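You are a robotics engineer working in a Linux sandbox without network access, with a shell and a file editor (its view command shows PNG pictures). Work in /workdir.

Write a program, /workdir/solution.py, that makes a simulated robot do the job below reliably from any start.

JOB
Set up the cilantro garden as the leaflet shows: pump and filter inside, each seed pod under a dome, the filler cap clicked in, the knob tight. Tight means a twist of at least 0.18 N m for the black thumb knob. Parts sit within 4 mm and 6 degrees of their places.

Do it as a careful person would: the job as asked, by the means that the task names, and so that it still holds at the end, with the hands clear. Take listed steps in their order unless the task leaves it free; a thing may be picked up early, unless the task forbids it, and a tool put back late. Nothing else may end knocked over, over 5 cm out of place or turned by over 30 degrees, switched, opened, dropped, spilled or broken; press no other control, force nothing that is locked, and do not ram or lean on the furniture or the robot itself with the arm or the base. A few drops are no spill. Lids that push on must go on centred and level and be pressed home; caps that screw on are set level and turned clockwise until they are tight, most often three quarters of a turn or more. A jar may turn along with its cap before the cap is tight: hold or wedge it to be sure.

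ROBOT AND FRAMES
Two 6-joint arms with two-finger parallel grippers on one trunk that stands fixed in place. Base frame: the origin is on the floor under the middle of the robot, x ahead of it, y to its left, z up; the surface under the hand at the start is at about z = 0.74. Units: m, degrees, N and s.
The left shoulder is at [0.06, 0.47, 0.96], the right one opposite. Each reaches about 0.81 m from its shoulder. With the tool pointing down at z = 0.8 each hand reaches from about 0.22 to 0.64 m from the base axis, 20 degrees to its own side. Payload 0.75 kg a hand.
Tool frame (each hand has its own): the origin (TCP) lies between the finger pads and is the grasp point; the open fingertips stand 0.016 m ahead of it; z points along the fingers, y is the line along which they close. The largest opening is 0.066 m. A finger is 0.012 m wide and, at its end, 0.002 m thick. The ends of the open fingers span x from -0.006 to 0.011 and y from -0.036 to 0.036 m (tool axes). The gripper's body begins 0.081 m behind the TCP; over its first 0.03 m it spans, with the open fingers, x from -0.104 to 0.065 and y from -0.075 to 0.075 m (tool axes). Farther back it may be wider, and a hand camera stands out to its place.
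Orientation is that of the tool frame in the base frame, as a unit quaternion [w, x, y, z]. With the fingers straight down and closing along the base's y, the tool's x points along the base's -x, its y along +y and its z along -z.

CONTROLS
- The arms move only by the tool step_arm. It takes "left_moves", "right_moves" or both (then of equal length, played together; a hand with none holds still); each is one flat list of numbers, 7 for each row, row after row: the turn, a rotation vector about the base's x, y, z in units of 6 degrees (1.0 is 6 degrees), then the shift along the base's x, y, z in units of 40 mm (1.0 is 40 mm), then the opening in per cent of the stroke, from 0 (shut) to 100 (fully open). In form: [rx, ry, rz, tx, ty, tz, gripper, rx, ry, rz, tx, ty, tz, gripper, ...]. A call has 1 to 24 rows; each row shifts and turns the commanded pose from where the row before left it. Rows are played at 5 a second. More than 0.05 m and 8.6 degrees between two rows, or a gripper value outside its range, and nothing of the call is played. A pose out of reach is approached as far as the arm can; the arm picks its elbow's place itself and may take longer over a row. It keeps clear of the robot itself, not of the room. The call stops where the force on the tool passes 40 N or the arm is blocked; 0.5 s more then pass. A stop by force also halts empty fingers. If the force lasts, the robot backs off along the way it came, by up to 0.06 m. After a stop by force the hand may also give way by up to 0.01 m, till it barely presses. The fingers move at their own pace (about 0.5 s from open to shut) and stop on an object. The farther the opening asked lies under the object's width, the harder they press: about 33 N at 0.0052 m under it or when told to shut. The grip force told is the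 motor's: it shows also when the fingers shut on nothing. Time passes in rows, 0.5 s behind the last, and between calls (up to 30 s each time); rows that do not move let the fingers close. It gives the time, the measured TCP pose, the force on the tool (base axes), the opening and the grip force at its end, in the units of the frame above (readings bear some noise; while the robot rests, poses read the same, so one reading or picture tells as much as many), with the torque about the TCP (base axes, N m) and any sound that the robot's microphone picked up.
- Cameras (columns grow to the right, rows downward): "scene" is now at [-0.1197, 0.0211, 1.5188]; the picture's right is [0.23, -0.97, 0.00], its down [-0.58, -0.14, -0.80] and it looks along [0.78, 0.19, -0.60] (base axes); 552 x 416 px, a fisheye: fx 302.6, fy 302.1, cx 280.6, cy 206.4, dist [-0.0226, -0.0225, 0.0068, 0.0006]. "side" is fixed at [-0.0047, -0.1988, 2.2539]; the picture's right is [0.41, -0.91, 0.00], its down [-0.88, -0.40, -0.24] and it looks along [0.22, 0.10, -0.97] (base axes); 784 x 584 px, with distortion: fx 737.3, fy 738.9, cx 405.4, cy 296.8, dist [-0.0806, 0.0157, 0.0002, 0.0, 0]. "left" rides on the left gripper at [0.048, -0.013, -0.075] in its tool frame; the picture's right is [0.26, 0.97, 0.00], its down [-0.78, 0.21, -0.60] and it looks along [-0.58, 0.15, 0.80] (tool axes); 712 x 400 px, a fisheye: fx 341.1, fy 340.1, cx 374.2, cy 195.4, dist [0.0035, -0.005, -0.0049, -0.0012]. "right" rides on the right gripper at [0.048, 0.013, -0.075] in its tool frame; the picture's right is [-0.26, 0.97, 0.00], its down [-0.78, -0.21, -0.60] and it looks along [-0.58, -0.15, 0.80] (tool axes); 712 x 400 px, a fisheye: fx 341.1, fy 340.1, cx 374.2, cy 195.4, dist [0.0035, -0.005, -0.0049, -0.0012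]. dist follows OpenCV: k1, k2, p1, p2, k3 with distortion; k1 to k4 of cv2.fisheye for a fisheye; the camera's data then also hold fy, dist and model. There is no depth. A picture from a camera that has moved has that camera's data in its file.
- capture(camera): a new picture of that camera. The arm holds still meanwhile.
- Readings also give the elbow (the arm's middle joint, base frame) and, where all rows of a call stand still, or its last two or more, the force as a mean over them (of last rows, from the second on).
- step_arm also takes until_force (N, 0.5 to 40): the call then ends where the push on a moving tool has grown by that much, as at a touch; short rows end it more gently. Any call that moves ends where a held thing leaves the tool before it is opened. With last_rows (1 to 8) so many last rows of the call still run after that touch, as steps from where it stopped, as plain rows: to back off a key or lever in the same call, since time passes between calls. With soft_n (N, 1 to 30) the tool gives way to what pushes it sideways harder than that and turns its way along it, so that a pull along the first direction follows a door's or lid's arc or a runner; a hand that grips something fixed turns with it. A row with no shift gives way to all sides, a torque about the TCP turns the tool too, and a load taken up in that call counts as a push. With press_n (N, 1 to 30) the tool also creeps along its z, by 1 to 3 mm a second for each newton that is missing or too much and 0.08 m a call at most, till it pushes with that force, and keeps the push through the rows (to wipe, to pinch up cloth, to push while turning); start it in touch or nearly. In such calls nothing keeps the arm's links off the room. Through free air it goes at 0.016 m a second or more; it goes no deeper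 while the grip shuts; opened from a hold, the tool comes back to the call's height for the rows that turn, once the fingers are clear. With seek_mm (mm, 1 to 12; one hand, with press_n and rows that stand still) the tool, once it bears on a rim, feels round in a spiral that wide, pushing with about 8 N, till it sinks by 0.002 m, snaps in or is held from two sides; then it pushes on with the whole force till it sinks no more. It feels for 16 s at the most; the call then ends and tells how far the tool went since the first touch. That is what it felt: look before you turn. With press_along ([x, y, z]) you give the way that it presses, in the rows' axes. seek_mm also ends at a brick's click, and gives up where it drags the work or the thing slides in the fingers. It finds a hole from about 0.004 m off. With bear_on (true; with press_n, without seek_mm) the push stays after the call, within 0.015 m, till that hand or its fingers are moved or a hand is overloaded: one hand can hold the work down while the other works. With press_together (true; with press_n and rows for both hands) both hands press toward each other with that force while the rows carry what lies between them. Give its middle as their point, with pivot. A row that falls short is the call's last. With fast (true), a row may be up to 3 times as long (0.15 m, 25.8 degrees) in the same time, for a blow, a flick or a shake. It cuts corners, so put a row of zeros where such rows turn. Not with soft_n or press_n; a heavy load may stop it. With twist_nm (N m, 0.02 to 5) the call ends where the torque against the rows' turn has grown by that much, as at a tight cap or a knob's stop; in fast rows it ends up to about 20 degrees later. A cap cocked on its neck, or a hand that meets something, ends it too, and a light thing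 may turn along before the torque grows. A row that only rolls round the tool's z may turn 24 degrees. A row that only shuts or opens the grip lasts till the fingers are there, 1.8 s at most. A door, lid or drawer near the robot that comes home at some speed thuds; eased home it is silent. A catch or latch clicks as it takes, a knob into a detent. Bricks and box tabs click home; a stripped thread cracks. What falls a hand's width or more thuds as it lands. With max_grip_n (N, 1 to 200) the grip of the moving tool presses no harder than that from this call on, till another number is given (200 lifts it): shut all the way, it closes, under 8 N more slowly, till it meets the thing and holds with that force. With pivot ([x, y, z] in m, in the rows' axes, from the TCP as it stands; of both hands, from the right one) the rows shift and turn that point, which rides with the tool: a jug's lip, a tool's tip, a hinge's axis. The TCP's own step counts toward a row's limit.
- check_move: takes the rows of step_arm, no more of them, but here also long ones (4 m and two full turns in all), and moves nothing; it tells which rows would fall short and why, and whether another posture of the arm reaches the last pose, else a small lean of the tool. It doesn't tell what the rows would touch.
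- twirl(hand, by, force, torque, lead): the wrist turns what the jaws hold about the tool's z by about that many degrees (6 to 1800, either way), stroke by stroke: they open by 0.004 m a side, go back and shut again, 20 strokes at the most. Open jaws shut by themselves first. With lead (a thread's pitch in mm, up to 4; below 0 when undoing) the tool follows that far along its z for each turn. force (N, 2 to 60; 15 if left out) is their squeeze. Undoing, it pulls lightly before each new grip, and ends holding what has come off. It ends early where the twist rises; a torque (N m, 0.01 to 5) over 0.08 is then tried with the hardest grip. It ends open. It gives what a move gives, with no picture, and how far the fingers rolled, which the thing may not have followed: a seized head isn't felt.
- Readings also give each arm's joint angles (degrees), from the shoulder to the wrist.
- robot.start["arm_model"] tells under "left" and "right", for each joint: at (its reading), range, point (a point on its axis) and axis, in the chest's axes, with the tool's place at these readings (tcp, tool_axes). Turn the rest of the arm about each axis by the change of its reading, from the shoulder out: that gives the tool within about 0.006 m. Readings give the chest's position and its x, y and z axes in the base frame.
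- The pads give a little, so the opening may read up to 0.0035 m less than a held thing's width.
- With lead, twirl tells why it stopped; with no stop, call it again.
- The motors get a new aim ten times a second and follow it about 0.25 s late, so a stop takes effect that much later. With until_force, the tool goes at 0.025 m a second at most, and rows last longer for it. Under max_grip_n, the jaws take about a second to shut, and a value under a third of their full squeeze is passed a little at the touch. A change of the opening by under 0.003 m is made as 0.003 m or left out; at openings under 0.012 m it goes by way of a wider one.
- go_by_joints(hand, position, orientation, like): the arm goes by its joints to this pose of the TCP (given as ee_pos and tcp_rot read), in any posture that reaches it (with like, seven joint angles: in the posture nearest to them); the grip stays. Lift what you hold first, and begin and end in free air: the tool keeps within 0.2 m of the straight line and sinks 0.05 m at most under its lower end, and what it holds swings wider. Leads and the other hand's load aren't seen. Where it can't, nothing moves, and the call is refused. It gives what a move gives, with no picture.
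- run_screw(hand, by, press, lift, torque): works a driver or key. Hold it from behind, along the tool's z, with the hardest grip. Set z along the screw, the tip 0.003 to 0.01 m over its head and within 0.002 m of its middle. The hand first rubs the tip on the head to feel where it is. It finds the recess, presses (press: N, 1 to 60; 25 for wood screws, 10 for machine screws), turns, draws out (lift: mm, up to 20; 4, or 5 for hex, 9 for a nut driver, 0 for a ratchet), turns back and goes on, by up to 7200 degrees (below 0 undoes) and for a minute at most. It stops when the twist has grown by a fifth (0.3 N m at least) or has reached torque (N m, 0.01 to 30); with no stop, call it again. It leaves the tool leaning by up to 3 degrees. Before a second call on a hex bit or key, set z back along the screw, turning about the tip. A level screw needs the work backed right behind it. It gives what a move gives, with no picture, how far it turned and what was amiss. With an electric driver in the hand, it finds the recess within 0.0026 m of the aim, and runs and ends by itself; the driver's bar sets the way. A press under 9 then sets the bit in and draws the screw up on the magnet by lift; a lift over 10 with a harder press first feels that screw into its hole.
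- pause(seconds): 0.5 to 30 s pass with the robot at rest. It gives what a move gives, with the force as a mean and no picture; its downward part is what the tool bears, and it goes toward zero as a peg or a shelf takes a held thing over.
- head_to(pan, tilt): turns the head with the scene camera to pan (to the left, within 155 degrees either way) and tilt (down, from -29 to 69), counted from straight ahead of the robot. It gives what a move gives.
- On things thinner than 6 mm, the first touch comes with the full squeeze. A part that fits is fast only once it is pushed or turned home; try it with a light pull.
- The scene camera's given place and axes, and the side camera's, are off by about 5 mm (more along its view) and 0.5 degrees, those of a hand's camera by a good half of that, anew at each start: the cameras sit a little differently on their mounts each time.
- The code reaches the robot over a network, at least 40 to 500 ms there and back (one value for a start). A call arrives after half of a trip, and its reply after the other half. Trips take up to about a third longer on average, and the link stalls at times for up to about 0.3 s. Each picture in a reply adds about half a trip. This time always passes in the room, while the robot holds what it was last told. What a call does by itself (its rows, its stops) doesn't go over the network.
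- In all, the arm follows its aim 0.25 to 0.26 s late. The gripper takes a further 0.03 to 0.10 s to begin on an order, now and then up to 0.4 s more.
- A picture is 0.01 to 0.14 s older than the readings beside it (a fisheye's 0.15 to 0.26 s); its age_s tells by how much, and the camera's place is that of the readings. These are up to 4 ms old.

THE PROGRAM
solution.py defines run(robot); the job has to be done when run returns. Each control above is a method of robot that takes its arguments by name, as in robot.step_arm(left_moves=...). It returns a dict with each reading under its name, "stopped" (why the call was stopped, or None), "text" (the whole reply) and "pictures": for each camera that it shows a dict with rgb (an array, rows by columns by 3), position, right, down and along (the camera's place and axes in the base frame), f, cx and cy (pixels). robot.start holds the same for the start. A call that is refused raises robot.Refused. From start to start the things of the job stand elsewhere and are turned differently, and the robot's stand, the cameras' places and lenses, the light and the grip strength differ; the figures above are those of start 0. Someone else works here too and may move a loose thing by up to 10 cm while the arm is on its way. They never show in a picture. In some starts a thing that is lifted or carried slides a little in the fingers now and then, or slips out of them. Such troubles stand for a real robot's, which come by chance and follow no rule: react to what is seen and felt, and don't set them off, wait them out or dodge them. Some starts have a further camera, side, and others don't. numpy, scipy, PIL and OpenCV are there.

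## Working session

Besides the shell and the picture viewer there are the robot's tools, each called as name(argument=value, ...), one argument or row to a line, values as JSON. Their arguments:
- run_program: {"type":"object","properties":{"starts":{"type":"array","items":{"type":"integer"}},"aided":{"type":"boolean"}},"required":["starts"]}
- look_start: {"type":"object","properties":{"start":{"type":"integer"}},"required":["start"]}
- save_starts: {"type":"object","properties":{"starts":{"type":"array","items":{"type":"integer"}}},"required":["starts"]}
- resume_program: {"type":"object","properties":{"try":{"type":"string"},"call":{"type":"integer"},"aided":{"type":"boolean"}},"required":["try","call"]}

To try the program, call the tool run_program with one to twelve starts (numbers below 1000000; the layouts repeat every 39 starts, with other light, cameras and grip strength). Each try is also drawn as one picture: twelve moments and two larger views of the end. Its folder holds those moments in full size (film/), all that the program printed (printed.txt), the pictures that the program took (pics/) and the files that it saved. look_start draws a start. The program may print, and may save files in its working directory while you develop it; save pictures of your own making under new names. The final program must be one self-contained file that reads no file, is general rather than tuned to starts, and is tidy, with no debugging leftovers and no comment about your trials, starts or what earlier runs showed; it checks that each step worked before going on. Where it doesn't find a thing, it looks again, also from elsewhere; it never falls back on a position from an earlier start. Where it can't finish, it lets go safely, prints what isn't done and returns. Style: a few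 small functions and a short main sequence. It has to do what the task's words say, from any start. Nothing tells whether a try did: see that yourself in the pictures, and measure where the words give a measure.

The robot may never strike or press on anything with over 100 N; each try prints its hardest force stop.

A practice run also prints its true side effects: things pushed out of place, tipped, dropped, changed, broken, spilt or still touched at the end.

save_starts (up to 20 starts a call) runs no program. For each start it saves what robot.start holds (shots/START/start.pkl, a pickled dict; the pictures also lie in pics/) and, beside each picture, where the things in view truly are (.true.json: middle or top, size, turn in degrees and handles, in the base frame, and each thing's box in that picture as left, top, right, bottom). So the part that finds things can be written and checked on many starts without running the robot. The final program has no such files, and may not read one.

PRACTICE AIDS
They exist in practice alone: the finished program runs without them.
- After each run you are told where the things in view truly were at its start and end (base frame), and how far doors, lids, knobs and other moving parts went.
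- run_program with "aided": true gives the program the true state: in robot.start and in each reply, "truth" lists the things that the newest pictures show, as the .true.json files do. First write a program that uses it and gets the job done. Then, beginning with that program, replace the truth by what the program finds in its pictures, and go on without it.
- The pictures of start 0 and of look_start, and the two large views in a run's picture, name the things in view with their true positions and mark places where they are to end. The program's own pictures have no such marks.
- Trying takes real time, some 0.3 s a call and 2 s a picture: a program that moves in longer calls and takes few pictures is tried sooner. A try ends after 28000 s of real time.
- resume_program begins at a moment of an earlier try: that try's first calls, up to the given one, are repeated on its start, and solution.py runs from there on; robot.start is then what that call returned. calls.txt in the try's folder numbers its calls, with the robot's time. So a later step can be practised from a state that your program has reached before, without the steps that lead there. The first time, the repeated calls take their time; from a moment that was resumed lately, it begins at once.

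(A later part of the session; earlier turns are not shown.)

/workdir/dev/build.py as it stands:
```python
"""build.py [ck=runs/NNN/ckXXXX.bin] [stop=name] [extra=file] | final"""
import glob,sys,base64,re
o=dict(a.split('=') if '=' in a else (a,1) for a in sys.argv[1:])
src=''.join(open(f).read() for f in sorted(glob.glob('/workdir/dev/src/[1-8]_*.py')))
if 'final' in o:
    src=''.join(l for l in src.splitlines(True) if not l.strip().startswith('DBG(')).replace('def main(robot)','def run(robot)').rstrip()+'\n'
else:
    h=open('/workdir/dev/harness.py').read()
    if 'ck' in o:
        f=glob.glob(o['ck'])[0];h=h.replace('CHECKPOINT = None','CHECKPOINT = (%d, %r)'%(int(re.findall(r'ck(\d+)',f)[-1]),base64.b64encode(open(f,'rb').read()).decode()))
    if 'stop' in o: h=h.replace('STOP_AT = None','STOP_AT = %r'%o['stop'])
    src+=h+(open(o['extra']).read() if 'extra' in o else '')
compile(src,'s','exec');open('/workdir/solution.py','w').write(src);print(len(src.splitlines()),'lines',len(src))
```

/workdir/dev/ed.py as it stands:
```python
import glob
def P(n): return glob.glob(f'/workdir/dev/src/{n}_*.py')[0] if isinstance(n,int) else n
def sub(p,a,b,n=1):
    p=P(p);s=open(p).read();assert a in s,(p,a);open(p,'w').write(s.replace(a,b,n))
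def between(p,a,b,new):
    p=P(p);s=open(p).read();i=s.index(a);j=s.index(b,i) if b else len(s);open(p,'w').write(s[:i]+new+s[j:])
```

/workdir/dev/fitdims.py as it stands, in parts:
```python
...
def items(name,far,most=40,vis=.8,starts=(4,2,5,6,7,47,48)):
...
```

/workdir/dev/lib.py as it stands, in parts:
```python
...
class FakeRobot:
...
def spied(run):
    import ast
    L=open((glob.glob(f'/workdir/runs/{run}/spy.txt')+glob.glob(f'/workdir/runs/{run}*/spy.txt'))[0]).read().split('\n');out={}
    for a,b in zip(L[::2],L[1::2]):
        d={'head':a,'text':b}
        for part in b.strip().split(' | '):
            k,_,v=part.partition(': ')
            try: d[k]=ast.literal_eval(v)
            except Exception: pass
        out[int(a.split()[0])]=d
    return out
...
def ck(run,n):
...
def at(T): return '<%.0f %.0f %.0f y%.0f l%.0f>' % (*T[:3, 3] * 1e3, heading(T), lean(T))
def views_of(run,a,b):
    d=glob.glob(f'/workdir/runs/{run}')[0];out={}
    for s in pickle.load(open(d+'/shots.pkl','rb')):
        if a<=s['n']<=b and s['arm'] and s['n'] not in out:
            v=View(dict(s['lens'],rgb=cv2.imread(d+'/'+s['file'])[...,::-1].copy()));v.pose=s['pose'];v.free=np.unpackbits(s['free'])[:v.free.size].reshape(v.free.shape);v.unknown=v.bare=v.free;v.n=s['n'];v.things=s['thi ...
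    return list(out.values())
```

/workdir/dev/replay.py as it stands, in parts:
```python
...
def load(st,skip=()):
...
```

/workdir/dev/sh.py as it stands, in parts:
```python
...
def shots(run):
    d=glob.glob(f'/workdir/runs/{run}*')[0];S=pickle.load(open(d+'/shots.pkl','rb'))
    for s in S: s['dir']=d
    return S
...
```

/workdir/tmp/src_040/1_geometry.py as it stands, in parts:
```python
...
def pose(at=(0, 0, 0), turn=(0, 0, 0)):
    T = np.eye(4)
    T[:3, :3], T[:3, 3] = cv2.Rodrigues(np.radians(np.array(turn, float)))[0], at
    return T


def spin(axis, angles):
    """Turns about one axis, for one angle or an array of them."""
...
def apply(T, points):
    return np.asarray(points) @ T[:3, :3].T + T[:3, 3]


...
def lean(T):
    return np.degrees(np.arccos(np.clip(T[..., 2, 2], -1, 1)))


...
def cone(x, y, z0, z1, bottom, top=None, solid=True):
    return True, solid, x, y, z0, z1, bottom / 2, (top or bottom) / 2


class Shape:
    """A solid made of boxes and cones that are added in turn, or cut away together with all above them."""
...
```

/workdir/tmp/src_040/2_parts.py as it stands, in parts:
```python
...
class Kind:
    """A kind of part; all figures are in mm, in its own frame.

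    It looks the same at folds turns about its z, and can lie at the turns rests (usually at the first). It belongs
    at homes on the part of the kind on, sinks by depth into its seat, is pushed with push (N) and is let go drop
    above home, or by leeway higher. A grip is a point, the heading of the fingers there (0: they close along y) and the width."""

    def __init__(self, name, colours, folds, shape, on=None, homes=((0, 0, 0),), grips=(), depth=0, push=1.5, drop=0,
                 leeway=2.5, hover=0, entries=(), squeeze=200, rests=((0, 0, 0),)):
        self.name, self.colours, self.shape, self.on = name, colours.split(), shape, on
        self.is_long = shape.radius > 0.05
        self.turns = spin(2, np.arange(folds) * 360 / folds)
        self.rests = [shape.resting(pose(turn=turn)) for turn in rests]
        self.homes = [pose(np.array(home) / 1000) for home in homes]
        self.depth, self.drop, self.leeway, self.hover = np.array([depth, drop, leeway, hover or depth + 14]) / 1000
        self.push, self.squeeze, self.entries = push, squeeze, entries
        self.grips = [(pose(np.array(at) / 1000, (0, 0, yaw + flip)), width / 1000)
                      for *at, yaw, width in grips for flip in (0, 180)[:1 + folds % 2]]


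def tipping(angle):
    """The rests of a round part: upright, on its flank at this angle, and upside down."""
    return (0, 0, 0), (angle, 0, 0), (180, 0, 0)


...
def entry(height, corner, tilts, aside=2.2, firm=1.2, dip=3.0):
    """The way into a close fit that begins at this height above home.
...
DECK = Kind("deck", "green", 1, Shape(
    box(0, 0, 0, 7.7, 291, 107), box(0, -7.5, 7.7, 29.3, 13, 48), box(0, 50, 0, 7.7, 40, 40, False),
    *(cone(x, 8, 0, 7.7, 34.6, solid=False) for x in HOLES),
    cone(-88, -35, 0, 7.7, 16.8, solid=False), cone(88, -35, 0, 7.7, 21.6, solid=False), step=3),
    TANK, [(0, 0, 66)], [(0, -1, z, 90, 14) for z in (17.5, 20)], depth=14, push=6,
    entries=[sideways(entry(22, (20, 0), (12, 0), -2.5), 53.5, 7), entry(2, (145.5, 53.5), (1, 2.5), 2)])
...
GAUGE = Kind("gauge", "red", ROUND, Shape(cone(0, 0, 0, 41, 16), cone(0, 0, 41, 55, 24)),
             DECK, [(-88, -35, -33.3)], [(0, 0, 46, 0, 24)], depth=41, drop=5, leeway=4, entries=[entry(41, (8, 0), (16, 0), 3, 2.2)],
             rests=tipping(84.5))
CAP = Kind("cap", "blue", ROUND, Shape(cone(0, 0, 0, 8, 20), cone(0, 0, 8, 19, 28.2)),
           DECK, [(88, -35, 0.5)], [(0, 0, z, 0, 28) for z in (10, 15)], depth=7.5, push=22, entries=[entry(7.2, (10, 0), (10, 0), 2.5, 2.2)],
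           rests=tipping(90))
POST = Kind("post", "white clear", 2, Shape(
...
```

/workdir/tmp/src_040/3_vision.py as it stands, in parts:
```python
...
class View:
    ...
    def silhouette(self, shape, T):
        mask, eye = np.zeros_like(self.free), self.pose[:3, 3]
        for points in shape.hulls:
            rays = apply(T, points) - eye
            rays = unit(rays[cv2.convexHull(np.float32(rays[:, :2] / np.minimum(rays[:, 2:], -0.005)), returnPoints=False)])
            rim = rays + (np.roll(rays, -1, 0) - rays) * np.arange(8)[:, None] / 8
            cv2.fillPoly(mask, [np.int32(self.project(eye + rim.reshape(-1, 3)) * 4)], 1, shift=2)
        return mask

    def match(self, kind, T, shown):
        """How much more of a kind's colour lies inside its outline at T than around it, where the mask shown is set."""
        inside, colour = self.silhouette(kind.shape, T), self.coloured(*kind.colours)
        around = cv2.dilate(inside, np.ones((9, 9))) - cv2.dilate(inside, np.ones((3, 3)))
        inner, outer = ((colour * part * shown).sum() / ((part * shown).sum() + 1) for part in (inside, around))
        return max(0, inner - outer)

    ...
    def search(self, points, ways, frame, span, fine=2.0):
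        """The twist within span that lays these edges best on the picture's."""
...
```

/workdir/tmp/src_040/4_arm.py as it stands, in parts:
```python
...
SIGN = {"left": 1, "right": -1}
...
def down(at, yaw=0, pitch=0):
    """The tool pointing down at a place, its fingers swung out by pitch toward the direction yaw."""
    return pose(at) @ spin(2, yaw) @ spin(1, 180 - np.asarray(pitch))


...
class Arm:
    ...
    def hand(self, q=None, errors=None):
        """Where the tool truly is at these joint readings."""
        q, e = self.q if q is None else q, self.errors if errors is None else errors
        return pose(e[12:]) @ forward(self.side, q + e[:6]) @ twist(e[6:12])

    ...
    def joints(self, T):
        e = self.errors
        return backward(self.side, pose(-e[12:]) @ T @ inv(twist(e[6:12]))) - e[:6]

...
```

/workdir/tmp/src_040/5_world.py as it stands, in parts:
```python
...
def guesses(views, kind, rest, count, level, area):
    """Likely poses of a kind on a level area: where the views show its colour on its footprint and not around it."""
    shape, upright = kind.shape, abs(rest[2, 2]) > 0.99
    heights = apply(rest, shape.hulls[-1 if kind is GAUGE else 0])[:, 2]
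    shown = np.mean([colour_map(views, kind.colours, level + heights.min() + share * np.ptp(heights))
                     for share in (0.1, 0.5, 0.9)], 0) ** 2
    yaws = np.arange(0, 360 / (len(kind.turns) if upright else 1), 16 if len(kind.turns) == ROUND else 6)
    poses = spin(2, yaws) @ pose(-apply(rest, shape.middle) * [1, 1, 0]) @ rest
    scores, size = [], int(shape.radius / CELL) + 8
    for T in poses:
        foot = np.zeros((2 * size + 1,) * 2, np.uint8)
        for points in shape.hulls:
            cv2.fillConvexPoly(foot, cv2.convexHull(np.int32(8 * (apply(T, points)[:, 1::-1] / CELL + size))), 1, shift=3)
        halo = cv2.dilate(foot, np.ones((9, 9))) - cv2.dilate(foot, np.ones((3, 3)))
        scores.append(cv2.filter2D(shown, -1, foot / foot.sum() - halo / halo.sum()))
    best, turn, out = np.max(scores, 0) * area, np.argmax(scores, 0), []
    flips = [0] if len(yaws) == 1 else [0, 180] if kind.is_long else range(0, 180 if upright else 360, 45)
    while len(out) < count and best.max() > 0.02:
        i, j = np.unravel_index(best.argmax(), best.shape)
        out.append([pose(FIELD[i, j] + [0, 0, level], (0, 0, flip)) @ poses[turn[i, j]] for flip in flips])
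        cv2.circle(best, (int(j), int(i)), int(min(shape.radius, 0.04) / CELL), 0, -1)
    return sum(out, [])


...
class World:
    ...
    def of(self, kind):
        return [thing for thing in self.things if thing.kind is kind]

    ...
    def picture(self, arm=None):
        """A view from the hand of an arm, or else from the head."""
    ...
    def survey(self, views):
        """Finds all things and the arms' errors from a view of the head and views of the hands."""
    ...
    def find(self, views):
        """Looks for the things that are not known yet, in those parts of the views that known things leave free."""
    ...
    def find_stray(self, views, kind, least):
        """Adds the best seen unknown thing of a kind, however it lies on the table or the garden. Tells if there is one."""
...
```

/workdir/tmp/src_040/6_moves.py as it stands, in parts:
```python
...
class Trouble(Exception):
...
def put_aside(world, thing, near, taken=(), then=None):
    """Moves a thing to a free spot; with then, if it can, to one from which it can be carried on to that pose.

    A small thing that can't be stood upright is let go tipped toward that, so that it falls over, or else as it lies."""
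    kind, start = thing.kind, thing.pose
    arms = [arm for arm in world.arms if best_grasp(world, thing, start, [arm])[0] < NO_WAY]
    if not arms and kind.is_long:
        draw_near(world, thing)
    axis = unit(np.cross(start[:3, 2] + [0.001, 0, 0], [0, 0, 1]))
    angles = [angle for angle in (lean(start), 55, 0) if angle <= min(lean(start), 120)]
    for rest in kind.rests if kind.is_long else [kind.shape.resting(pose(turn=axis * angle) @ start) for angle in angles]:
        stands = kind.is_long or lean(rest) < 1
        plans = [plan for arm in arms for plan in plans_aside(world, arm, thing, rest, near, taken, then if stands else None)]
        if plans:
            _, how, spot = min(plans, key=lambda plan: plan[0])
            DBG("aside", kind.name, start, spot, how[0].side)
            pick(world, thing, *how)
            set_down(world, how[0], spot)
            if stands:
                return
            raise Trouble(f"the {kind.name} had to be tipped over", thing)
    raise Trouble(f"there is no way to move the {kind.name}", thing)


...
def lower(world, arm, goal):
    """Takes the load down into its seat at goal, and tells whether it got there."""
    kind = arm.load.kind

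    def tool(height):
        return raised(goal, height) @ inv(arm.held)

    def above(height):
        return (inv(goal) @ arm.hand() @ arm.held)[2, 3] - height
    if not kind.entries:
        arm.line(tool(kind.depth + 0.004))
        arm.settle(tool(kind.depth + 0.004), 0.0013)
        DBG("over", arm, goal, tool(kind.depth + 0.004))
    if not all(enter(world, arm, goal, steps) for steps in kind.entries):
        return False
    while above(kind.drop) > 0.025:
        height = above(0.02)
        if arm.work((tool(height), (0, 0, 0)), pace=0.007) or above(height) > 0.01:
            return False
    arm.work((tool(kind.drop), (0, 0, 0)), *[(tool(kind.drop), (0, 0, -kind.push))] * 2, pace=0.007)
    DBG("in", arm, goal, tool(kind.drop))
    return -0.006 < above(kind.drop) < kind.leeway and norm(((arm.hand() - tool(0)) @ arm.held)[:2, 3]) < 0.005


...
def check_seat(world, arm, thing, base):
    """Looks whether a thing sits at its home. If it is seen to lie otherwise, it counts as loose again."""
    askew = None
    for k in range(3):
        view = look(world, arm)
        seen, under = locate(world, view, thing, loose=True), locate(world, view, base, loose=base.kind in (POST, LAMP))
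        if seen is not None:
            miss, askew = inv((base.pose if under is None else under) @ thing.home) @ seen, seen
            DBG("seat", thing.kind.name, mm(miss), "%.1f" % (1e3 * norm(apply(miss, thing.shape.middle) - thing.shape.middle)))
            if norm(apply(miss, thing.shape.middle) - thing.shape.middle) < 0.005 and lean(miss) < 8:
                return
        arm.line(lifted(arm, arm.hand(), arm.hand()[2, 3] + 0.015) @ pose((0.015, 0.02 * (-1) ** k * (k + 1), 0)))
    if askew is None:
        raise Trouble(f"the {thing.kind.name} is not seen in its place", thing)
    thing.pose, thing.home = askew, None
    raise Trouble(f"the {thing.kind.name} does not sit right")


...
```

```bash
cd /workdir/dev; . ~/.env; cat > t31.py <<'EOF'
from lib import *
import lib,re
lib.DBG=lambda k,*a: print(' | '.join(a[0][:3])) if k=='strays' else None
for d in sorted(glob.glob('../runs/040_start*')+glob.glob('../runs/039_start*')):
    run=d.split('/')[-1];L=open(d+'/log.txt').read()
    m=re.search(r'Trouble: the gauge slipped',L)
    if not m: continue
    ns=[int(x) for x in re.findall(r'^ *(\d+) +\d+ strays',L[m.end():],re.M)][:5]
    c=max(int(f[-8:-4]) for f in glob.glob(f'../runs/{run}/ck*.bin') if int(f[-8:-4])<ns[0])
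    for n in ns:
        w=ck(run,c);w.things=[t for t in w.things if t.kind is not GAUGE]
        V=views_of(run,n-9,n)
        if not V: continue
        print(run,n,len(V),end=' -> ');w.find_stray(V,GAUGE,.17)
EOF
(OMP_NUM_THREADS=1 python t31.py > ../tmp/g0.txt 2>&1 &) ; sleep 3
python - <<'EOF'
from ed import *
sub(2,"""    above home, or by leeway higher. A grip is a point, the heading of the fingers there (0: they close along y) and the width.\"\"\"""",
"""    above home, or by leeway higher. A grip is a point, the heading of the fingers there (0: they close along y)
    and the width. Its colours cover the shape tinted, or else all of it.\"\"\"""")
sub(2,"""squeeze=200, rests=((0, 0, 0),)):
        self.name, self.colours, self.shape, self.on = name, colours.split(), shape, on
        self.is_long = shape.radius > 0.05""","""squeeze=200, rests=((0, 0, 0),), tinted=None):
        self.name, self.colours, self.shape, self.on = name, colours.split(), shape, on
        self.tinted, self.is_long = tinted or shape, shape.radius > 0.05""")
sub(2,"""depth=41, drop=5, leeway=4, entries=[entry(41, (8, 0), (16, 0), 3, 2.2)],
             rests=tipping(84.5))""","""depth=41, drop=5, leeway=4,
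             entries=[entry(41, (8, 0), (16, 0), 3, 2.2)], rests=tipping(84.5), tinted=Shape(cone(0, 0, 41, 55, 24)))""")
sub(2,"""depth=7.5, push=22, entries=[entry(7.2, (10, 0), (10, 0), 2.5, 2.2)],
           rests=tipping(90))""","""depth=7.5, push=22,
           entries=[entry(7.2, (10, 0), (10, 0), 2.5, 2.2)], rests=tipping(90))""")
sub(3,"inside, colour = self.silhouette(kind.shape, T)","inside, colour = self.silhouette(kind.tinted, T)")
sub(5,"heights = apply(rest, shape.hulls[-1 if kind is GAUGE else 0])[:, 2]","heights = apply(rest, kind.tinted.hulls[0])[:, 2]")
sub(5,"        for points in shape.hulls:\n            cv2.fillConvexPoly(foot","        for points in kind.tinted.hulls:\n            cv2.fillConvexPoly(foot")
EOF
OMP_NUM_THREADS=1 python t31.py > ../tmp/g1.txt 2>&1; cat ../tmp/g0.txt; echo; cat ../tmp/g1.txt
```

```text
040_start158 612 3 -> 8.1 <377 208 748 y-81 l84> | 3.7 <284 169 822 y103 l84> | 3.4 <329 200 795 y-0 l180>
040_start158 622 3 -> 
040_start158 633 3 -> 
040_start158 643 3 -> 5.5 <377 206 748 y-81 l84> | 2.1 <330 197 795 y0 l180>
040_start158 653 3 -> 
040_start159 93 3 -> 
040_start159 103 3 -> 
040_start159 114 3 -> 
040_start159 124 3 -> 
040_start159 134 3 -> 
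040_start169 669 3 -> 4.5 <518 303 748 y82 l84> | 4.5 <612 299 748 y-76 l84> | 4.2 <566 292 795 y0 l180>
040_start169 679 3 -> 4.3 <569 291 795 y-0 l180>
040_start62 654 3 -> 8.8 <350 138 748 y82 l84>
040_start62 664 3 -> 11.1 <350 137 748 y83 l84>
040_start62 675 3 -> 3.0 <440 135 748 y-76 l84> | 2.7 <352 152 748 y80 l84> | 2.3 <367 178 748 y35 l84>
040_start62 685 3 -> 
040_start62 695 3 -> 
```

```bash
sleep 5; cd /workdir; cat tmp/g0.txt; grep -n "strays\|found\|rouble" runs/040_start62/log.txt runs/040_start169/log.txt | grep -i -B1 "gauge" | cut -c1-230 | head -50
```

```text
040_start158 612 3 -> 3.0 <325 211 748 y15 l84> | 2.4 <334 188 822 y-71 l84>
040_start158 622 3 -> 
040_start158 633 3 -> 
040_start158 643 3 -> 1.9 <346 152 748 y-164 l84>
040_start158 653 3 -> 
040_start159 93 3 -> 
040_start159 103 3 -> 
040_start159 114 3 -> 
040_start159 124 3 -> 
040_start159 134 3 -> 
040_start169 669 3 -> 4.6 <611 293 748 y-89 l84> | 4.2 <563 338 748 y3 l84> | 4.0 <566 292 795 y0 l180>
040_start169 679 3 -> 5.3 <611 291 748 y-90 l84>
040_start62 654 3 -> 
040_start62 664 3 -> 
040_start62 675 3 -> 3.2 <368 169 748 y37 l84> | 2.7 <354 140 748 y86 l84>
040_start62 685 3 -> 
040_start62 695 3 -> 
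runs/040_start62/log.txt:1:  48    73 found   gauge <516 284 740 y0 l0> 0.20
--
runs/040_start62/log.txt:212: 536  1023 found   dome <521 -388 740 y0 l0> 8.50
runs/040_start62/log.txt:270:Trouble: the gauge slipped out of the fingers
--
runs/040_start62/log.txt:277: 706  1397 strays  ['4.3 <399 131 795 y-0 l180>']
runs/040_start62/log.txt:278: 706  1397 found   gauge <399 131 795 y-0 l180> 4.26
runs/040_start62/log.txt:279: 716  1428 strays  ['2.6 <397 131 795 y0 l180>']
runs/040_start62/log.txt:280: 716  1428 found   gauge <397 131 795 y0 l180> 2.64
runs/040_start62/log.txt:286:Trouble: the gauge is not where it was
--
runs/040_start62/log.txt:296: 785  1612 strays  ['3.9 <399 131 795 y-0 l180>']
runs/040_start62/log.txt:297: 785  1612 found   gauge <399 131 795 y-0 l180> 3.92
runs/040_start62/log.txt:298: 795  1644 strays  []
runs/040_start62/log.txt:301:Trouble: a gauge is missing
--
runs/040_start62/log.txt:308: 850  1787 strays  []
runs/040_start62/log.txt:311:Trouble: a gauge is missing
--
runs/040_start62/log.txt:318: 904  1929 strays  ['2.9 <392 132 795 y0 l180>']
runs/040_start62/log.txt:319: 904  1929 found   gauge <392 132 795 y0 l180> 2.91
runs/040_start62/log.txt:320: 914  1958 strays  []
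runs/040_start62/log.txt:323:Trouble: a gauge is missing
--
runs/040_start62/log.txt:330: 969  2103 strays  ['2.9 <444 135 748 y-86 l84>']
runs/040_start62/log.txt:331: 969  2103 found   gauge <444 135 748 y-86 l84> 2.88
runs/040_start62/log.txt:332: 979  2131 strays  ['4.8 <351 136 748 y85 l84>']
runs/040_start62/log.txt:333: 979  2131 found   gauge <351 136 748 y85 l84> 4.79
runs/040_start169/log.txt:1:  48    67 found   gauge <613 415 740 y0 l0> 0.19
--
runs/040_start169/log.txt:121: 350   722 found   basket <447 -171 740 y0 l0> 15.95
runs/040_start169/log.txt:272:Trouble: the gauge slipped out of the fingers
runs/040_start169/log.txt:274: 669  1276 strays  ['5.5 <611 293 748 y-89 l84>', '5.2 <563 338 748 y3 l84>', '5.1 <566 292 795 y0 l180>', '3.4 <562 288 740 y-0 l0>', '3.2 <597 332 748 y-39 l84>']
runs/040_start169/log.txt:275: 669  1276 found   gauge <611 293 748 y-89 l84> 5.53
runs/040_start169/log.txt:277: 679  1298 strays  ['5.3 <611 291 748 y-90 l84>', '3.6 <568 292 795 y-0 l180>']
runs/040_start169/log.txt:278: 679  1298 found   gauge <611 291 748 y-90 l84> 5.29
```

```bash
cd /workdir/dev; . ~/.env; python - <<'EOF'
from ed import *
sub(5,"poses = spin(2, yaws) @ pose(-apply(rest, shape.middle) * [1, 1, 0]) @ rest\n    scores","poses = spin(2, yaws) @ pose(-apply(rest, kind.tinted.middle) * [1, 1, 0]) @ rest\n    scores")
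EOF
OMP_NUM_THREADS=1 python t31.py > ../tmp/g1.txt 2>&1; cat ../tmp/g1.txt; ls ../tmp/sv_* | wc -l; cat t5.py | head -30
```

```text
040_start158 612 3 -> 3.4 <376 196 748 y-101 l84> | 3.4 <329 200 795 y-0 l180>
040_start158 622 3 -> 
040_start158 633 3 -> 
040_start158 643 3 -> 6.1 <378 202 748 y-88 l84> | 2.1 <330 197 795 y0 l180> | 2.1 <324 154 748 y174 l84>
040_start158 653 3 -> 
040_start159 93 3 -> 
040_start159 103 3 -> 
040_start159 114 3 -> 
040_start159 124 3 -> 
040_start159 134 3 -> 
040_start169 669 3 -> 7.0 <611 290 748 y-97 l84> | 4.9 <575 338 748 y-11 l84> | 4.5 <518 304 748 y80 l84>
040_start169 679 3 -> 11.0 <611 292 748 y-91 l84> | 4.3 <569 291 795 y-0 l180>
040_start62 654 3 -> 8.9 <350 139 748 y81 l84>
040_start62 664 3 -> 11.1 <350 137 748 y83 l84> | 3.7 <444 121 748 y-102 l84>
040_start62 675 3 -> 4.1 <352 144 748 y77 l84> | 3.4 <371 176 748 y30 l84> | 2.9 <446 122 748 y-104 l84>
040_start62 685 3 -> 
040_start62 695 3 -> 
7
from t1 import *
from scipy.optimize import least_squares
TANK=Shape(box(0,0,3,68,304,119.6),box(0,0,62,68,293,108.8,False),box(0,0,13,62,281,108.8,False),box(0,43,13,80,38,23),box(0,44.1,15,80,27,14.7,False),
      box(0,-15,13,24,76,42),box(-12,-15,13,24,45,35,False),box(24,-15,13,24,21,35,False),step=4)
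Ts=pickle.load(open('../tmp/t4.pkl','rb'));D={'left':[],'right':[]}
for v,T in zip(V[:32],Ts):
    T,sc,H=fit(v,TANK,T@pose([0,0,-.003]),[.01]*3+[3]*3,reaches=(3,2,2,1.5,1.5))
    if sc<.7:continue
    T0=truth(v.l,'garden tank')[0];D[v.side].append((v.tool,T,T0,H))
pickle.dump(D,open('../tmp/t5.pkl','wb'))
def P(p,R): T=np.eye(4);T[:3,:3]=R;T[:3,3]=p;return T
def grav(side,q):
    def U(q):
        A=Rz(q[0]);p,R=fk(side,q);e=A@Ry(q[1])@UP;w=p-R[:,2]*HAND-SH[side]
        return .8*e[2]/2+.8*(e[2]+w[2])/2+.7*(w+R[:,2]*.08)[2]
    return np.array([-(U(q+d*.01)-U(q))/np.radians(.01)*9.8 for d in np.eye(6)])
for side in D:
  for name,use in(('offs',[1,0,0,0]),('offs+sag',[1,1,0,0]),('offs+tool',[1,0,1,0]),('offs+base',[1,0,0,1]),('all',[1,1,1,1]),('tool+base',[0,0,1,1])):
    def res(x,raw=False):
        r=[]
        for tool,T,T0,H in D[side]:
            q=ik(side,tool[:3,3],tool[:3,:3]);g=grav(side,q)
            true=pose(x[18:21]*1e-3*use[3])@P(*fk(side,q+x[:6]*use[0]+g*x[6:12]*use[1]))@twist(x[12:18]*[1e-3,1e-3,1e-3,1,1,1]*use[2])
            S=true@inv(tool)@T;k=int(T0[0,3]>.44);e=np.r_[(S-T0)[:3,3]*1e3,turn_of(S@inv(T0))];e[5]-=x[21+k];r.append(e)
        if raw:return np.array(r)
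        return np.r_[(np.array(r)/[.5,.5,.5,.15,.15,.15]).ravel(),x[:6]/2,x[6:12]/1,x[12:15]/3,x[15:18]/2,x[18:21]/3,x[21:]/.3]
    s=least_squares(res,np.zeros(23),diff_step=None,x_scale=1);print(side,name,res(s.x,True).std(0).round(2),s.x.round(2))
```

```bash
cd /workdir/dev; . ~/.env; python - <<'EOF'
from ed import *
sub(5,"range(0, 180 if upright else 360, 45)","range(0, 180 if upright else 360, 30)")
sub(6,"""    return -0.006 < above(kind.drop) < kind.leeway and norm(((arm.hand() - tool(0)) @ arm.held)[:2, 3]) < 0.005""",
"""    aside = norm(((arm.hand() - tool(0)) @ arm.held)[:2, 3])
    return -0.006 < above(kind.drop) < kind.leeway and aside < (0.008 if kind is DECK else 0.005)""")
sub(6,"""            if norm(apply(miss, thing.shape.middle) - thing.shape.middle) < 0.005 and lean(miss) < 8:""",
"""            off = norm(apply(miss, thing.shape.middle) - thing.shape.middle)
            if off < (0.0036 if thing.kind is DECK else 0.005) and lean(miss) < 8:""")
sub(6,"(lean(start), 55, 0)","(lean(start), 95, 55, 0)")
EOF
cat replay.py; cat harness.py | head -120
```

```text
from lib import *
RUNS={4:'010',2:'012',5:'012',6:'012',7:'012',47:'012',48:'012'}
class R:
    def pause(s,seconds): return s.start
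    def capture(s,camera): return {'pictures':{camera:s.next}}
def load(st,skip=()):
    L=pickle.load(open(f'../runs/{RUNS[st]}_start{st}/log.pkl','rb'));r=R()
    r.start=dict(pickle.load(open(f'../shots/0/start.pkl','rb')));r.start['pictures']={l['side']:l['pic'] for l in L if l['tag']=='start'}
    w=World(r);w.spare=[];V=[];n=0
    for l in L:
        if l['tag']=='scene' and not V: r.next=l['pic'];V.append(w.picture());w.truth=truths(l)
        if l['tag']=='survey':
            n+=1
            if (n-1)%7 in skip: continue
            a=w.arms[l['side']=='right'];a.note=lambda r:0;a.q=l['q'];r.next=l['pic'];V.append(w.picture(a))
    return w,V
def report(w):
    E=[]
    for n,T in w.truth:
        c=[t for t in w.things if t.kind.name==n]
        if not c: print('   missing',n);continue
        t=min(c,key=lambda t:norm((t.pose-T)[:2,3]));E.append([*(t.pose-T)[:2,3]*1e3,(heading(t.pose@inv(T))+180/len(t.kind.turns))%(360/len(t.kind.turns))-180/len(t.kind.turns) if len(t.kind.turns)<9 else 0])
    E=np.array(E);print('   mean',E[:,:2].mean(0).round(1),'maxdev',np.abs(E[:,:2]-E[:,:2].mean(0)).max(0).round(1),'yaw',E[E[:,2]!=0,2].round(1))
SC=[]
import lib
lib.DBG=lambda k,*a:SC.append("%s %.2f"%(a[0].kind.name[:3],a[1])) if k=="found" else 0
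if __name__=='__main__':
  for st in list(RUNS)[int(sys.argv[1])::2]:
    w,V=load(st);t=time.time();w.survey(V)
    print(st,'%.1fs'%(time.time()-t),len(w.things)," ".join(SC[-len(w.things):]));report(w)
    for a in w.arms: print('   ',(a.errors*([1]*6+[1e3]*3+[1]*3+[1e3]*3)).round(1))
    for v in V: v.pose=v.shot.camera()
    pickle.dump(([(v.lens,v.pose,v.free) for v in V],[(t.kind.name,t.pose) for t in w.things],(w.wood,w.room,w.table)),open(f'../tmp/sv_{st}.pkl','wb'))


# ---- development harness
import base64, contextlib, io, pickle, traceback, time, zlib
np.set_printoptions(precision=4, suppress=True, linewidth=170)
CHECKPOINT = None
STOP_AT = None
ALLK = {k.name: k for ks in KINDS + [(PLATE,)] for k in ks}
KEYS = set()
class Done(BaseException): pass
class Spy:
    def __init__(s, robot): s.r, s.start, s.n, s.Refused, s.clock, s.truth = robot, robot.start, 0, robot.Refused, 0, None
    def __getattr__(s, name):
        def call(**k):
            t0 = time.time()
            try: out = getattr(s.r, name)(**k)
            except s.Refused as e:
                print('  REFUSED', name, e); raise
            finally: s.n += 1
            s.clock = out.get('clock', s.clock); s.last = out
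            if out.get('truth'): s.truth = out['truth']
            brief = {a: (len(b) // 7 if a.endswith('_moves') else b) for a, b in k.items()}
            CALLS.write('%d %.1f real %.1f %s %s\n    %s\n' % (s.n, s.clock, time.time() - t0, name, brief, ' | '.join(l for l in out['text'].split('\n') if not l.startswith(('chest', 'head', 'left_elbow', 'right_elbow')))[:1500]))
            if out.get('stopped') or 'heard' in out['text'] or 'out of reach' in out['text']: print('   call', s.n, name, [l[:150] for l in out['text'].split('\n') if l.startswith(('heard', 'stopped')) or 'out of reach' in l], {k: out[k] for k in out if 'heard' in k})
            return out
        return call
def named():
    d = {'robot': SPY}
    for n, k in ALLK.items():
        d['k' + n], d['s' + n] = k, k.shape
        for i, h in enumerate(k.homes): d['h%d' % i + n] = h
    for n, c in globals().items():
        if isinstance(c, type) and c.__module__ == __name__: d['c' + n] = c
    return d
def dumps(world):
    ids = {id(v): n for n, v in named().items()}; f = io.BytesIO(); p = pickle.Pickler(f); p.persistent_id = lambda o: ids.get(id(o))
    keep = [a.reply for a in world.arms]
    for a in world.arms: a.reply = {k: v for k, v in a.reply.items() if k != 'pictures'}
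    p.dump(world)
    for a, r in zip(world.arms, keep): a.reply = r
    return zlib.compress(f.getvalue())
def loads(b):
    u = pickle.Unpickler(io.BytesIO(zlib.decompress(b))); u.persistent_load = named().get; return u.load()
def mm(T): return '(%.1f %.1f %.1f | %.1f %.1f %.1f)' % (*(untwist(T) * ([1e3] * 3 + [1] * 3)),)
def diff(A, B): return '[%.1f %.1f %.1f | %.1f %.1f %.1f]' % (*(A - B)[:3, 3] * 1e3, *untwist(A @ inv(B))[3:])
def at(T): return '<%.0f %.0f %.0f y%.0f l%.0f>' % (*T[:3, 3] * 1e3, heading(T), lean(T))
SHOTS = []
def keep(view, tag, items):
    lens = {k: v for k, v in view.lens.items() if k != 'rgb'}
    if not hasattr(view, 'file'):
        view.file = 'v%04d.jpg' % SPY.n; cv2.imwrite(view.file, view.rgb[..., ::-1], [1, 97, cv2.IMWRITE_JPEG_SAMPLING_FACTOR, cv2.IMWRITE_JPEG_SAMPLING_FACTOR_444])
    rig = view.shot.rig
    SHOTS.append(dict(n=SPY.n, file=view.file, lens=lens, pose=view.pose.copy(), tag=tag, items=[(t.kind.name, T.copy()) for t, T in items],
        free=np.packbits(view.free), things=[(t.kind.name, t.pose.copy()) for t in WORLD.things], truth=SPY.truth,
        arm=dict(side=rig.side, q=rig.q, gap=rig.gap, mount=rig.mount, errors=rig.errors, held=rig.held, load=rig.load and rig.load.kind.name) if hasattr(rig, 'side') else None))
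def DBG(what, *a):
    global WORLD
    t0 = time.process_time()
    def say(*x): print('%4d %5.0f %-7s' % (SPY.n, SPY.clock, what), *x)
    if what == 'world': WORLD = a[0]
    elif what == 'step':
        say('=====', a[1], 'cpu %.0f' % time.process_time()); open('ck%04d.bin' % SPY.n, 'wb').write(dumps(a[0]))
        if a[1] == 'surveyed':
            print('    ', ' '.join(t.kind.name + at(t.pose) for t in a[0].things))
            for arm in a[0].arms: print('    ', (arm.errors * ([1] * 6 + [1e3] * 3 + [1] * 3 + [1e3] * 3)).round(1))
        if a[1] == STOP_AT: raise Done()
    elif what == 'found':
        if SPY.n > 50 or a[1] < 0.25: say(a[0].kind.name, at(a[0].pose), '%.2f' % a[1])
    elif what == 'route':
        if a[1] or a[2] < 0.008 or a[0] > 0.2 or a[3]: say('rise %.2f bow %.2f clear %.3f beyond %.0f' % a)
    elif what == 'map': say(len(a[0].things), 'things')
    elif what == 'view': keep(a[0], 'view', [])
    elif what == 'locate': say(a[1].kind.name, 'share %.2f' % a[3], diff(a[2], a[1].pose)); keep(a[0], 'loc %s %.2f' % (a[1].kind.name, a[3]), [(a[1], a[2])])
    elif what == 'hold': say(a[1].kind.name, 'share %.2f' % a[3], diff(a[2], a[4])); keep(a[0], 'hold %s %.2f' % (a[1].kind.name, a[3]), [(a[1], a[2])])
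    elif what == 'grip': say(a[1].kind.name, a[0].side, 'gap %.1f' % (a[0].gap * 1e3), 'grip', a[0].reply[a[0].side + '_grip_force'], diff(a[0].hand(), a[2]))
    elif what in ('over', 'in'): say(a[0].load.kind.name, 'to home', mm(inv(a[1]) @ a[0].hand() @ a[0].held), 'to aim', mm(inv(a[2] @ a[0].held) @ a[0].hand() @ a[0].held), 'gap %.1f' % (a[0].gap * 1e3), 'F', a[0].force, a[0].reply['stopped'] or '')
    elif what == 'plan': say(a[0].kind.name, at(a[0].pose), 'cost %.1f' % a[1][0], a[1][1] and (a[1][1].side, at(a[0].pose @ a[1][2]), a[1][3]))
    elif what == 'pull': say(diff(a[0].hand(), a[1]), 'gap %.1f' % (a[0].gap * 1e3), 'F', a[0].force, a[0].reply['stopped'] or '')
    elif what == 'pulls': say(a[0], at(a[1][0]), at(a[1][8]), at(a[1][-1]), [t.kind.name for t in a[2]], a[3][0].side)
    else: say(*(at(x) if isinstance(x, np.ndarray) and x.shape == (4, 4) else x for x in a))
def run(robot):
    global SPY, CALLS, WORLD
    f = open('log.txt', 'w', buffering=1); CALLS = open('spy.txt', 'w', buffering=1); t0 = time.time(); SPY = Spy(robot)
    with contextlib.redirect_stdout(f):
        try:
            if CHECKPOINT:
                SPY.n, WORLD = CHECKPOINT[0], loads(base64.b64decode(CHECKPOINT[1])); WORLD.tight = False; assemble(WORLD); withdraw(WORLD)
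            else: main(SPY)
            DBG('view', WORLD.picture())
        except Done: pass
        except Exception: print(traceback.format_exc())
        print('END call %d clock %.0f real time %.0f cpu %.0f' % (SPY.n, SPY.clock, time.time() - t0, time.process_time()))
        print('TRUTH', [(t['name'][-6:], t['centre'], t.get('yaw')) for t in SPY.truth or []])
    f.close(); CALLS.close(); pickle.dump(SHOTS, open('shots.pkl', 'wb'))
```

```bash
cd /workdir/dev; . ~/.env; cat > t32.py <<'EOF'
from lib import *
import lib,re
lib.DBG=lambda k,*a: print(at(a[0].pose),'%.2f'%a[1],end=' ') if k=='found' else None
seen=set()
for d in sorted(glob.glob('../runs/03[4-9]_start*')+glob.glob('../runs/040_start*'))[int(sys.argv[1])::2]:
    run=d.split('/')[-1]
    try: w=ck(run,48)
    except Exception: continue
    g=w.of(GAUGE)
    w.things=[t for t in w.things if t.kind is not GAUGE]
    V=views_of(run,0,48)
    print(run,[at(t.pose) for t in g],end=' -> ');w.find(V);print(flush=True)
EOF
(OMP_NUM_THREADS=1 timeout 200 python t32.py 0 > ../tmp/g0.txt 2>&1 &) ; OMP_NUM_THREADS=1 timeout 200 python t32.py 1 > ../tmp/g1.txt 2>&1; sleep 3; cat ../tmp/g0.txt ../tmp/g1.txt; (OMP_NUM_THREADS=1 python replay.py 0 > ../tmp/g0.txt 2>&1 &) ; OMP_NUM_THREADS=1 python t31.py; sleep 20; cut -c1-330 ../tmp/g0.txt
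```

```text
036_start12 ['<402 487 740 y-1 l0>'] -> <406 488 740 y0 l0> 0.23 
036_start14 ['<441 109 740 y-1 l0>'] -> <441 116 740 y0 l0> 0.75 
036_start16 ['<504 369 740 y2 l0>'] -> <493 385 740 y-0 l0> 0.25 
036_start18 ['<218 305 740 y2 l0>'] -> <227 305 740 y-0 l0> 0.24 
036_start79 ['<357 413 740 y-1 l0>'] -> <353 404 740 y0 l0> 0.38 
036_start82 ['<592 172 740 y0 l0>'] -> <588 153 740 y0 l0> 0.38 
037_start118 ['<357 412 740 y-2 l0>'] -> <354 404 740 y0 l0> 0.54 
037_start17 ['<280 484 740 y0 l0>'] -> <277 470 740 y0 l0> 0.31 
037_start21 ['<403 519 740 y-1 l0>'] -> <410 517 740 y-0 l0> 0.51 
037_start51 ['<403 486 740 y-0 l0>'] -> <406 488 740 y0 l0> 0.21 
037_start53 ['<442 109 740 y-1 l0>'] -> <440 116 740 y-0 l0> 0.72 
037_start58 ['<326 84 740 y1 l0>'] -> <328 83 740 y0 l0> 0.40 
039_start119 ['<377 318 740 y0 l0>'] -> <370 318 740 y0 l0> 0.49 
039_start125 ['<264 223 740 y-1 l0>'] -> <255 231 740 y0 l0> 0.30 
039_start127 ['<263 355 740 y-1 l0>'] -> <257 347 740 y0 l0> 0.35 
039_start24 ['<617 225 740 y0 l0>'] -> <592 186 740 y-0 l0> 0.42 
039_start26 ['<692 220 740 y0 l0>'] -> <657 238 740 y-0 l0> 0.11 
039_start94 ['<505 368 740 y1 l0>'] -> <491 384 740 y-0 l0> 0.20 
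040_start159 ['<306 125 740 y-2 l0>'] -> <319 131 740 y0 l0> 0.22 
040_start169 ['<612 407 740 y-0 l0>'] -> <663 416 740 y0 l0> 0.20 
040_start62 ['<533 284 740 y-1 l0>'] -> <535 284 740 y0 l0> 0.23 
036_start13 ['<612 407 740 y-0 l0>'] -> <624 405 740 y0 l0> 0.17 
036_start15 ['<431 488 740 y-1 l0>'] -> <424 502 740 y-0 l0> 0.27 
036_start17 ['<280 484 740 y1 l0>'] -> <277 470 740 y0 l0> 0.32 
036_start19 ['<325 84 740 y-1 l0>'] -> <330 83 740 y0 l0> 0.37 
036_start81 ['<305 125 740 y0 l0>'] -> <319 131 740 y0 l0> 0.19 
036_start89 ['<331 229 740 y-0 l0>'] -> <332 226 740 y0 l0> 0.58 
037_start15 ['<431 488 740 y-0 l0>'] -> <424 502 740 y-0 l0> 0.29 
037_start20 ['<352 375 740 y1 l0>'] -> <341 372 740 y0 l0> 0.35 
037_start22 ['<252 264 740 y-0 l0>'] -> <262 258 740 y0 l0> 0.23 
037_start52 ['<611 408 740 y0 l0>'] -> <664 417 740 y0 l0> 0.19 
037_start55 ['<505 369 740 y1 l0>'] -> <491 387 740 y0 l0> 0.32 
037_start89 ['<329 229 740 y0 l0>'] -> <332 226 740 y0 l0> 0.60 
039_start117 ['<233 269 740 y0 l0>'] -> <219 276 740 y0 l0> 0.22 
039_start123 ['<715 210 740 y0 l0>'] -> <737 212 740 y-0 l0> 0.12 
039_start126 ['<330 215 740 y0 l0>'] -> <319 215 740 y0 l0> 0.46 
039_start23 ['<533 284 740 y-1 l0>'] -> <535 284 740 y0 l0> 0.20 
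039_start25 ['<475 128 740 y-2 l0>'] -> <492 120 740 y0 l0> 0.47 
039_start61 ['<253 263 740 y-4 l0>'] -> <262 258 740 y0 l0> 0.17 
040_start158 ['<377 318 740 y0 l0>'] -> <370 319 740 y0 l0> 0.56 
040_start162 ['<715 209 740 y-0 l0>'] -> <731 212 740 y-0 l0> 0.18 
040_start175 ['<327 83 740 y1 l0>'] -> <328 83 740 y0 l0> 0.31 
040_start63 ['<616 225 740 y1 l0>'] -> 
040_start158 612 3 -> 8.5 <377 206 748 y-82 l84> | 3.9 <375 189 822 y-79 l84> | 3.4 <376 196 748 y-101 l84>
040_start158 622 3 -> 
040_start158 633 3 -> 
040_start158 643 3 -> 6.6 <377 204 748 y-84 l84> | 3.8 <283 195 748 y96 l84> | 2.8 <339 155 748 y-171 l84>
040_start158 653 3 -> 
040_start159 93 3 -> 
040_start159 103 3 -> 
040_start159 114 3 -> 
040_start159 124 3 -> 
040_start159 134 3 -> 
040_start169 669 3 -> 8.3 <612 294 748 y-85 l84> | 7.0 <611 290 748 y-97 l84> | 4.9 <575 338 748 y-11 l84>
040_start169 679 3 -> 11.0 <611 292 748 y-91 l84> | 9.6 <611 293 748 y-85 l84> | 4.3 <569 291 795 y-0 l180>
040_start62 654 3 -> 8.9 <350 139 748 y81 l84> | 3.1 <350 126 748 y103 l84>
040_start62 664 3 -> 11.1 <350 137 748 y83 l84> | 10.4 <350 136 748 y84 l84> | 3.7 <444 121 748 y-102 l84>
040_start62 675 3 -> 4.1 <352 144 748 y77 l84> | 3.5 <352 121 748 y105 l84> | 3.1 <361 168 748 y44 l84>
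040_start62 685 3 -> 
040_start62 695 3 -> 
```

```bash
cd /workdir/dev; . ~/.env; cat > t33.py <<'EOF'
from lib import *
import lib,re
SC=[]
lib.DBG=lambda k,*a: SC.append((a[0].kind.name,a[1])) if k=='found' else None
class R:
    start=FakeRobot.start
    def pause(s,seconds): return s.start
    def capture(s,camera): return {'pictures':{camera:s.next}}
def replay(run):
    d='/workdir/runs/'+run;S={}
    for s in pickle.load(open(d+'/shots.pkl','rb')):
        if s['n']<=48: S.setdefault(s['n'],s)
    r=R();w=World(r);V=[]
    for a in w.arms:
        a.note=lambda r:0;a.q=a.joints(down((0.25,0.42*SIGN[a.side],1.1)))
    for n,s in S.items():
        r.next=dict(s['lens'],rgb=cv2.imread(d+'/'+s['file'])[...,::-1].copy())
        if s['arm']:
            a=w.arms[s['arm']['side']=='right'];a.q,a.gap,a.mount=s['arm']['q'],s['arm']['gap'],s['arm']['mount'];V.append(w.picture(a))
        else: V.append(w.picture())
    w.survey(V);return w
if __name__=='__main__':
  for run in sys.argv[1:]:
    t=time.time();w=replay(run);w0=ck(run,48)
    dev=max(min([norm((t.pose-u.pose)[:2,3]) for u in w.of(t.kind)]+[9]) for t in w0.things)
    print(run,len(w.things),len(w0.things),'dev %.1f'%(dev*1e3),[at(t.pose) for t in w.of(GAUGE)+w0.of(GAUGE)],['%.2f'%s for k,s in SC if k=='gauge'],'min',min(SC[-len(w.things):],key=lambda s:s[1]),'%.0fs'%(time.time()-t),flush=True);SC.clear()
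EOF
(OMP_NUM_THREADS=1 python t33.py 040_start63 040_start169 039_start26 > ../tmp/g0.txt 2>&1 &) ; OMP_NUM_THREADS=1 python t33.py 039_start123 040_start62 039_start61 > ../tmp/g1.txt 2>&1; sleep 8; cat ../tmp/g0.txt ../tmp/g1.txt
```

```text
4 61.2s 22 dec 0.72 tan 0.72 lam 0.74 pos 0.62 gau 0.71 cap 0.77 fil 0.62 bas 0.71 bas 0.69 bas 0.69 pum 0.68 bas 0.68 kno 0.66 pod 0.61 pod 0.55 pod 0.54 pod 0.51 dom 0.44 dom 0.42 dom 0.39 dom 0.39 blo 0.45
   mean [-1.2  1.2] maxdev [2.7 1.7] yaw [ 0.3  0.9 -0.2  0.2]
    [-0.3  0.   0.3  1.8  0039_start26 22 22 dev 0.7 ['<692 220 740 y0 l0>', '<692 220 740 y0 l0>'] ['0.28', '0.63', '0.63'] min ('dome', np.float64(0.32655550798280886)) 76s
c 0.75 tan 0.71 lam 0.78 pos 0.61 gau 0.64 cap 0.77 fil 0.72 bas 0.72 bas 0.71 bas 0.70 bas 0.67 kno 0.67 pum 0.65 pod 0.68 pod 0.67 pod 0.63 pod 0.58 dom 0.57 dom 0.52 dom 0.50 dom 0.45 blo 0.39
   mean [ 5.6 -2.1] maxdev [2.9 1.2] yaw [ 0.2 -0.7 -1.  -0.4]
    [-0.2 -0.4  0.1  0.  -2.1  0.5 -0.2  1.1 -0.  -0.   0.1  0.  -0.6 -0.2 -1.2]
    [ 0.8  0.4 -0.3 -3.1 -1.1  2.  -0.3  0.6  0.2  0.1 -0.   0.  -0.7 -0.1  1.3]
7 83.2s 22 dec 0.74 tan 0.74 lam 0.84 pos 0.75 gau 0.77 cap 0.81 fil 0.64 bas 0.71 bas 0.64 pum 0.62 bas 0.62 bas 0.52 kno 0.51 pod 0.69 pod 0.65 pod 0.61 pod 0.60 dom 0.58 dom 0.49 dom 0.47 dom 0.44 blo 0.53
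   mean [ 0.1 -2. ] maxdev [1.9 1.4] yaw [0.2 0.5 0.1 0.4]
    [ 1.1 -0.6 -0.1 -3.5  1.3  1.3 -0.5  1.3  0.1  0.1  0.   0.   0.5  2.1 -1.4]
    [ 0.4  0.3 -0.  -1.2 -0.1  0.6 -0.2  0.2  0.  -0.1  0.1  0.  -0.6 -1.4  2.4]
48 74.2s 22 dec 0.71 tan 0.71 lam 0.85 pos 0.64 gau 0.62 cap 0.88 fil 0.50 bas 0.70 bas 0.69 bas 0.68 bas 0.64 pum 0.61 kno 0.60 pod 0.73 pod 0.61 pod 0.48 pod 0.38 dom 0.51 dom 0.33 dom 0.33 dom 0.31 blo 0.44
   mean [3.9 1.1] maxdev [1.4 1.8] yaw [ 0.1  1.4 -1.2  0.3]
    [-0.4  0.   0.   2.  -0.8  0.5  0.1  0.2 -0.5 -0.1 -0.1  0.   0.  -0.2 -0.5]
    [ 0.2 -0.  -0.1 -0.8 -1.  -1.2 -0.7  0.4  0.1 -0.   0.  -0.  -0.4  0.7  0.3]
039_start123 22 22 dev 0.5 ['<715 210 740 y0 l0>', '<715 210 740 y0 l0>'] ['0.10', '0.58', '0.57'] min ('dome', np.float64(0.33988073767874816)) 92s
040_start62 22 22 dev 0.2 ['<533 284 740 y-1 l0>', '<533 284 740 y-1 l0>'] ['0.33', '0.56', '0.52'] min ('pod', np.float64(0.4359567119570674)) 76s
039_start61 22 22 dev 0.1 ['<253 263 740 y-3 l0>', '<253 263 740 y-4 l0>'] ['0.34', '0.52', '0.52'] min ('dome', np.float64(0.15264130555464628)) 64s
```

```bash
cd /workdir; grep -h "^END" runs/040_start*/log.txt; echo; grep -h "^END" runs/039_start*/log.txt; echo;  grep -h "^END" runs/037_start*/log.txt; ls -ld --time-style=full-iso runs/040_start* runs/039_start* runs/038* | awk '{print $7,$9}'; cd dev; . ~/.env; python build.py final; python -m pyflakes ../solution.py; awk 'length>130' ../solution.py | wc -l; awk 'length>135' ../solution.py; grep -n "DBG\|traceback\|open(" ../solution.py; grep -n "#" ../solution.py
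```

```text
END call 1055 clock 2128 real time 3832 cpu 518
END call 1435 clock 3043 real time 5629 cpu 835
END call 781 clock 1636 real time 2379 cpu 521
END call 971 clock 1839 real time 3844 cpu 313
END call 987 clock 1950 real time 4095 cpu 260
END call 1224 clock 2639 real time 4606 cpu 450
END call 873 clock 1637 real time 3282 cpu 234
END call 860 clock 1505 real time 2645 cpu 338

END call 709 clock 1386 real time 3750 cpu 174
END call 1171 clock 2246 real time 5169 cpu 476
END call 1660 clock 3116 real time 6316 cpu 584
END call 715 clock 1447 real time 3590 cpu 180
END call 658 clock 1300 real time 3486 cpu 157
END call 697 clock 1218 real time 3392 cpu 177
END call 76 clock 155 real time 3471 cpu 2058
END call 804 clock 1810 real time 4078 cpu 256
END call 719 clock 1343 real time 3870 cpu 169
END call 272 clock 528 real time 2269 cpu 165
END call 798 clock 1340 real time 3569 cpu 186
END call 909 clock 1794 real time 4351 cpu 223

END call 832 clock 1332 real time 3117 cpu 135
END call 720 clock 1174 real time 2819 cpu 114
END call 858 clock 1480 real time 3175 cpu 172
END call 738 clock 1225 real time 3020 cpu 123
END call 700 clock 1210 real time 2696 cpu 111
END call 571 clock 1007 real time 2175 cpu 130
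END call 707 clock 1236 real time 3010 cpu 122
END call 727 clock 1544 real time 3178 cpu 152
END call 832 clock 1342 real time 3068 cpu 147
END call 1011 clock 1746 real time 3641 cpu 188
END call 832 clock 1642 real time 3178 cpu 135
END call 752 clock 1241 real time 2891 cpu 132
22:02:17.564778709 runs/038_start22
23:25:01.588555780 runs/039_start117
23:48:28.848492582 runs/039_start119
00:08:16.172439261 runs/039_start123
23:22:43.496561982 runs/039_start125
23:19:43.952570045 runs/039_start126
23:17:35.744575803 runs/039_start127
23:18:37.352573036 runs/039_start23
23:29:08.976544671 runs/039_start24
23:26:56.008550642 runs/039_start25
22:58:56.256626078 runs/039_start26
23:22:11.316563427 runs/039_start61
23:34:28.636530315 runs/039_start94
02:01:45.392133466 runs/040_start158
02:32:32.356050521 runs/040_start159
01:37:46.972198064 runs/040_start162
02:01:48.380133332 runs/040_start169
02:06:06.044121761 runs/040_start175
02:14:54.164098043 runs/040_start62
01:52:02.116159660 runs/040_start63
01:41:48.100187235 runs/040_start65
1830 lines 93582
3
            wood = np.float32((self.free > 0) & (np.abs(warmth - usual[0] + usual[2]) < 0.2) & (logs[..., 1] > usual[1] - 0.45))[..., None]
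11:# ---------------------------------------------------------------- geometry
145:# ---------------------------------------------------------------- the parts
197:# Tilted so, with the top of its hole against the stud, the lamp has the bottom of its hole in line with the tenon.
256:# ---------------------------------------------------------------- pictures
258:# Colours against the table's wood, as logarithms of red / green, green / blue and green.
473:# ---------------------------------------------------------------- arms
682:# ---------------------------------------------------------------- what is where
1015:# ---------------------------------------------------------------- planning
1096:# ---------------------------------------------------------------- moving and looking
1194:# ---------------------------------------------------------------- handling
1551:# ---------------------------------------------------------------- bringing the tank within reach
1709:# ---------------------------------------------------------------- the job
python3.13: No module named pyflakes
```

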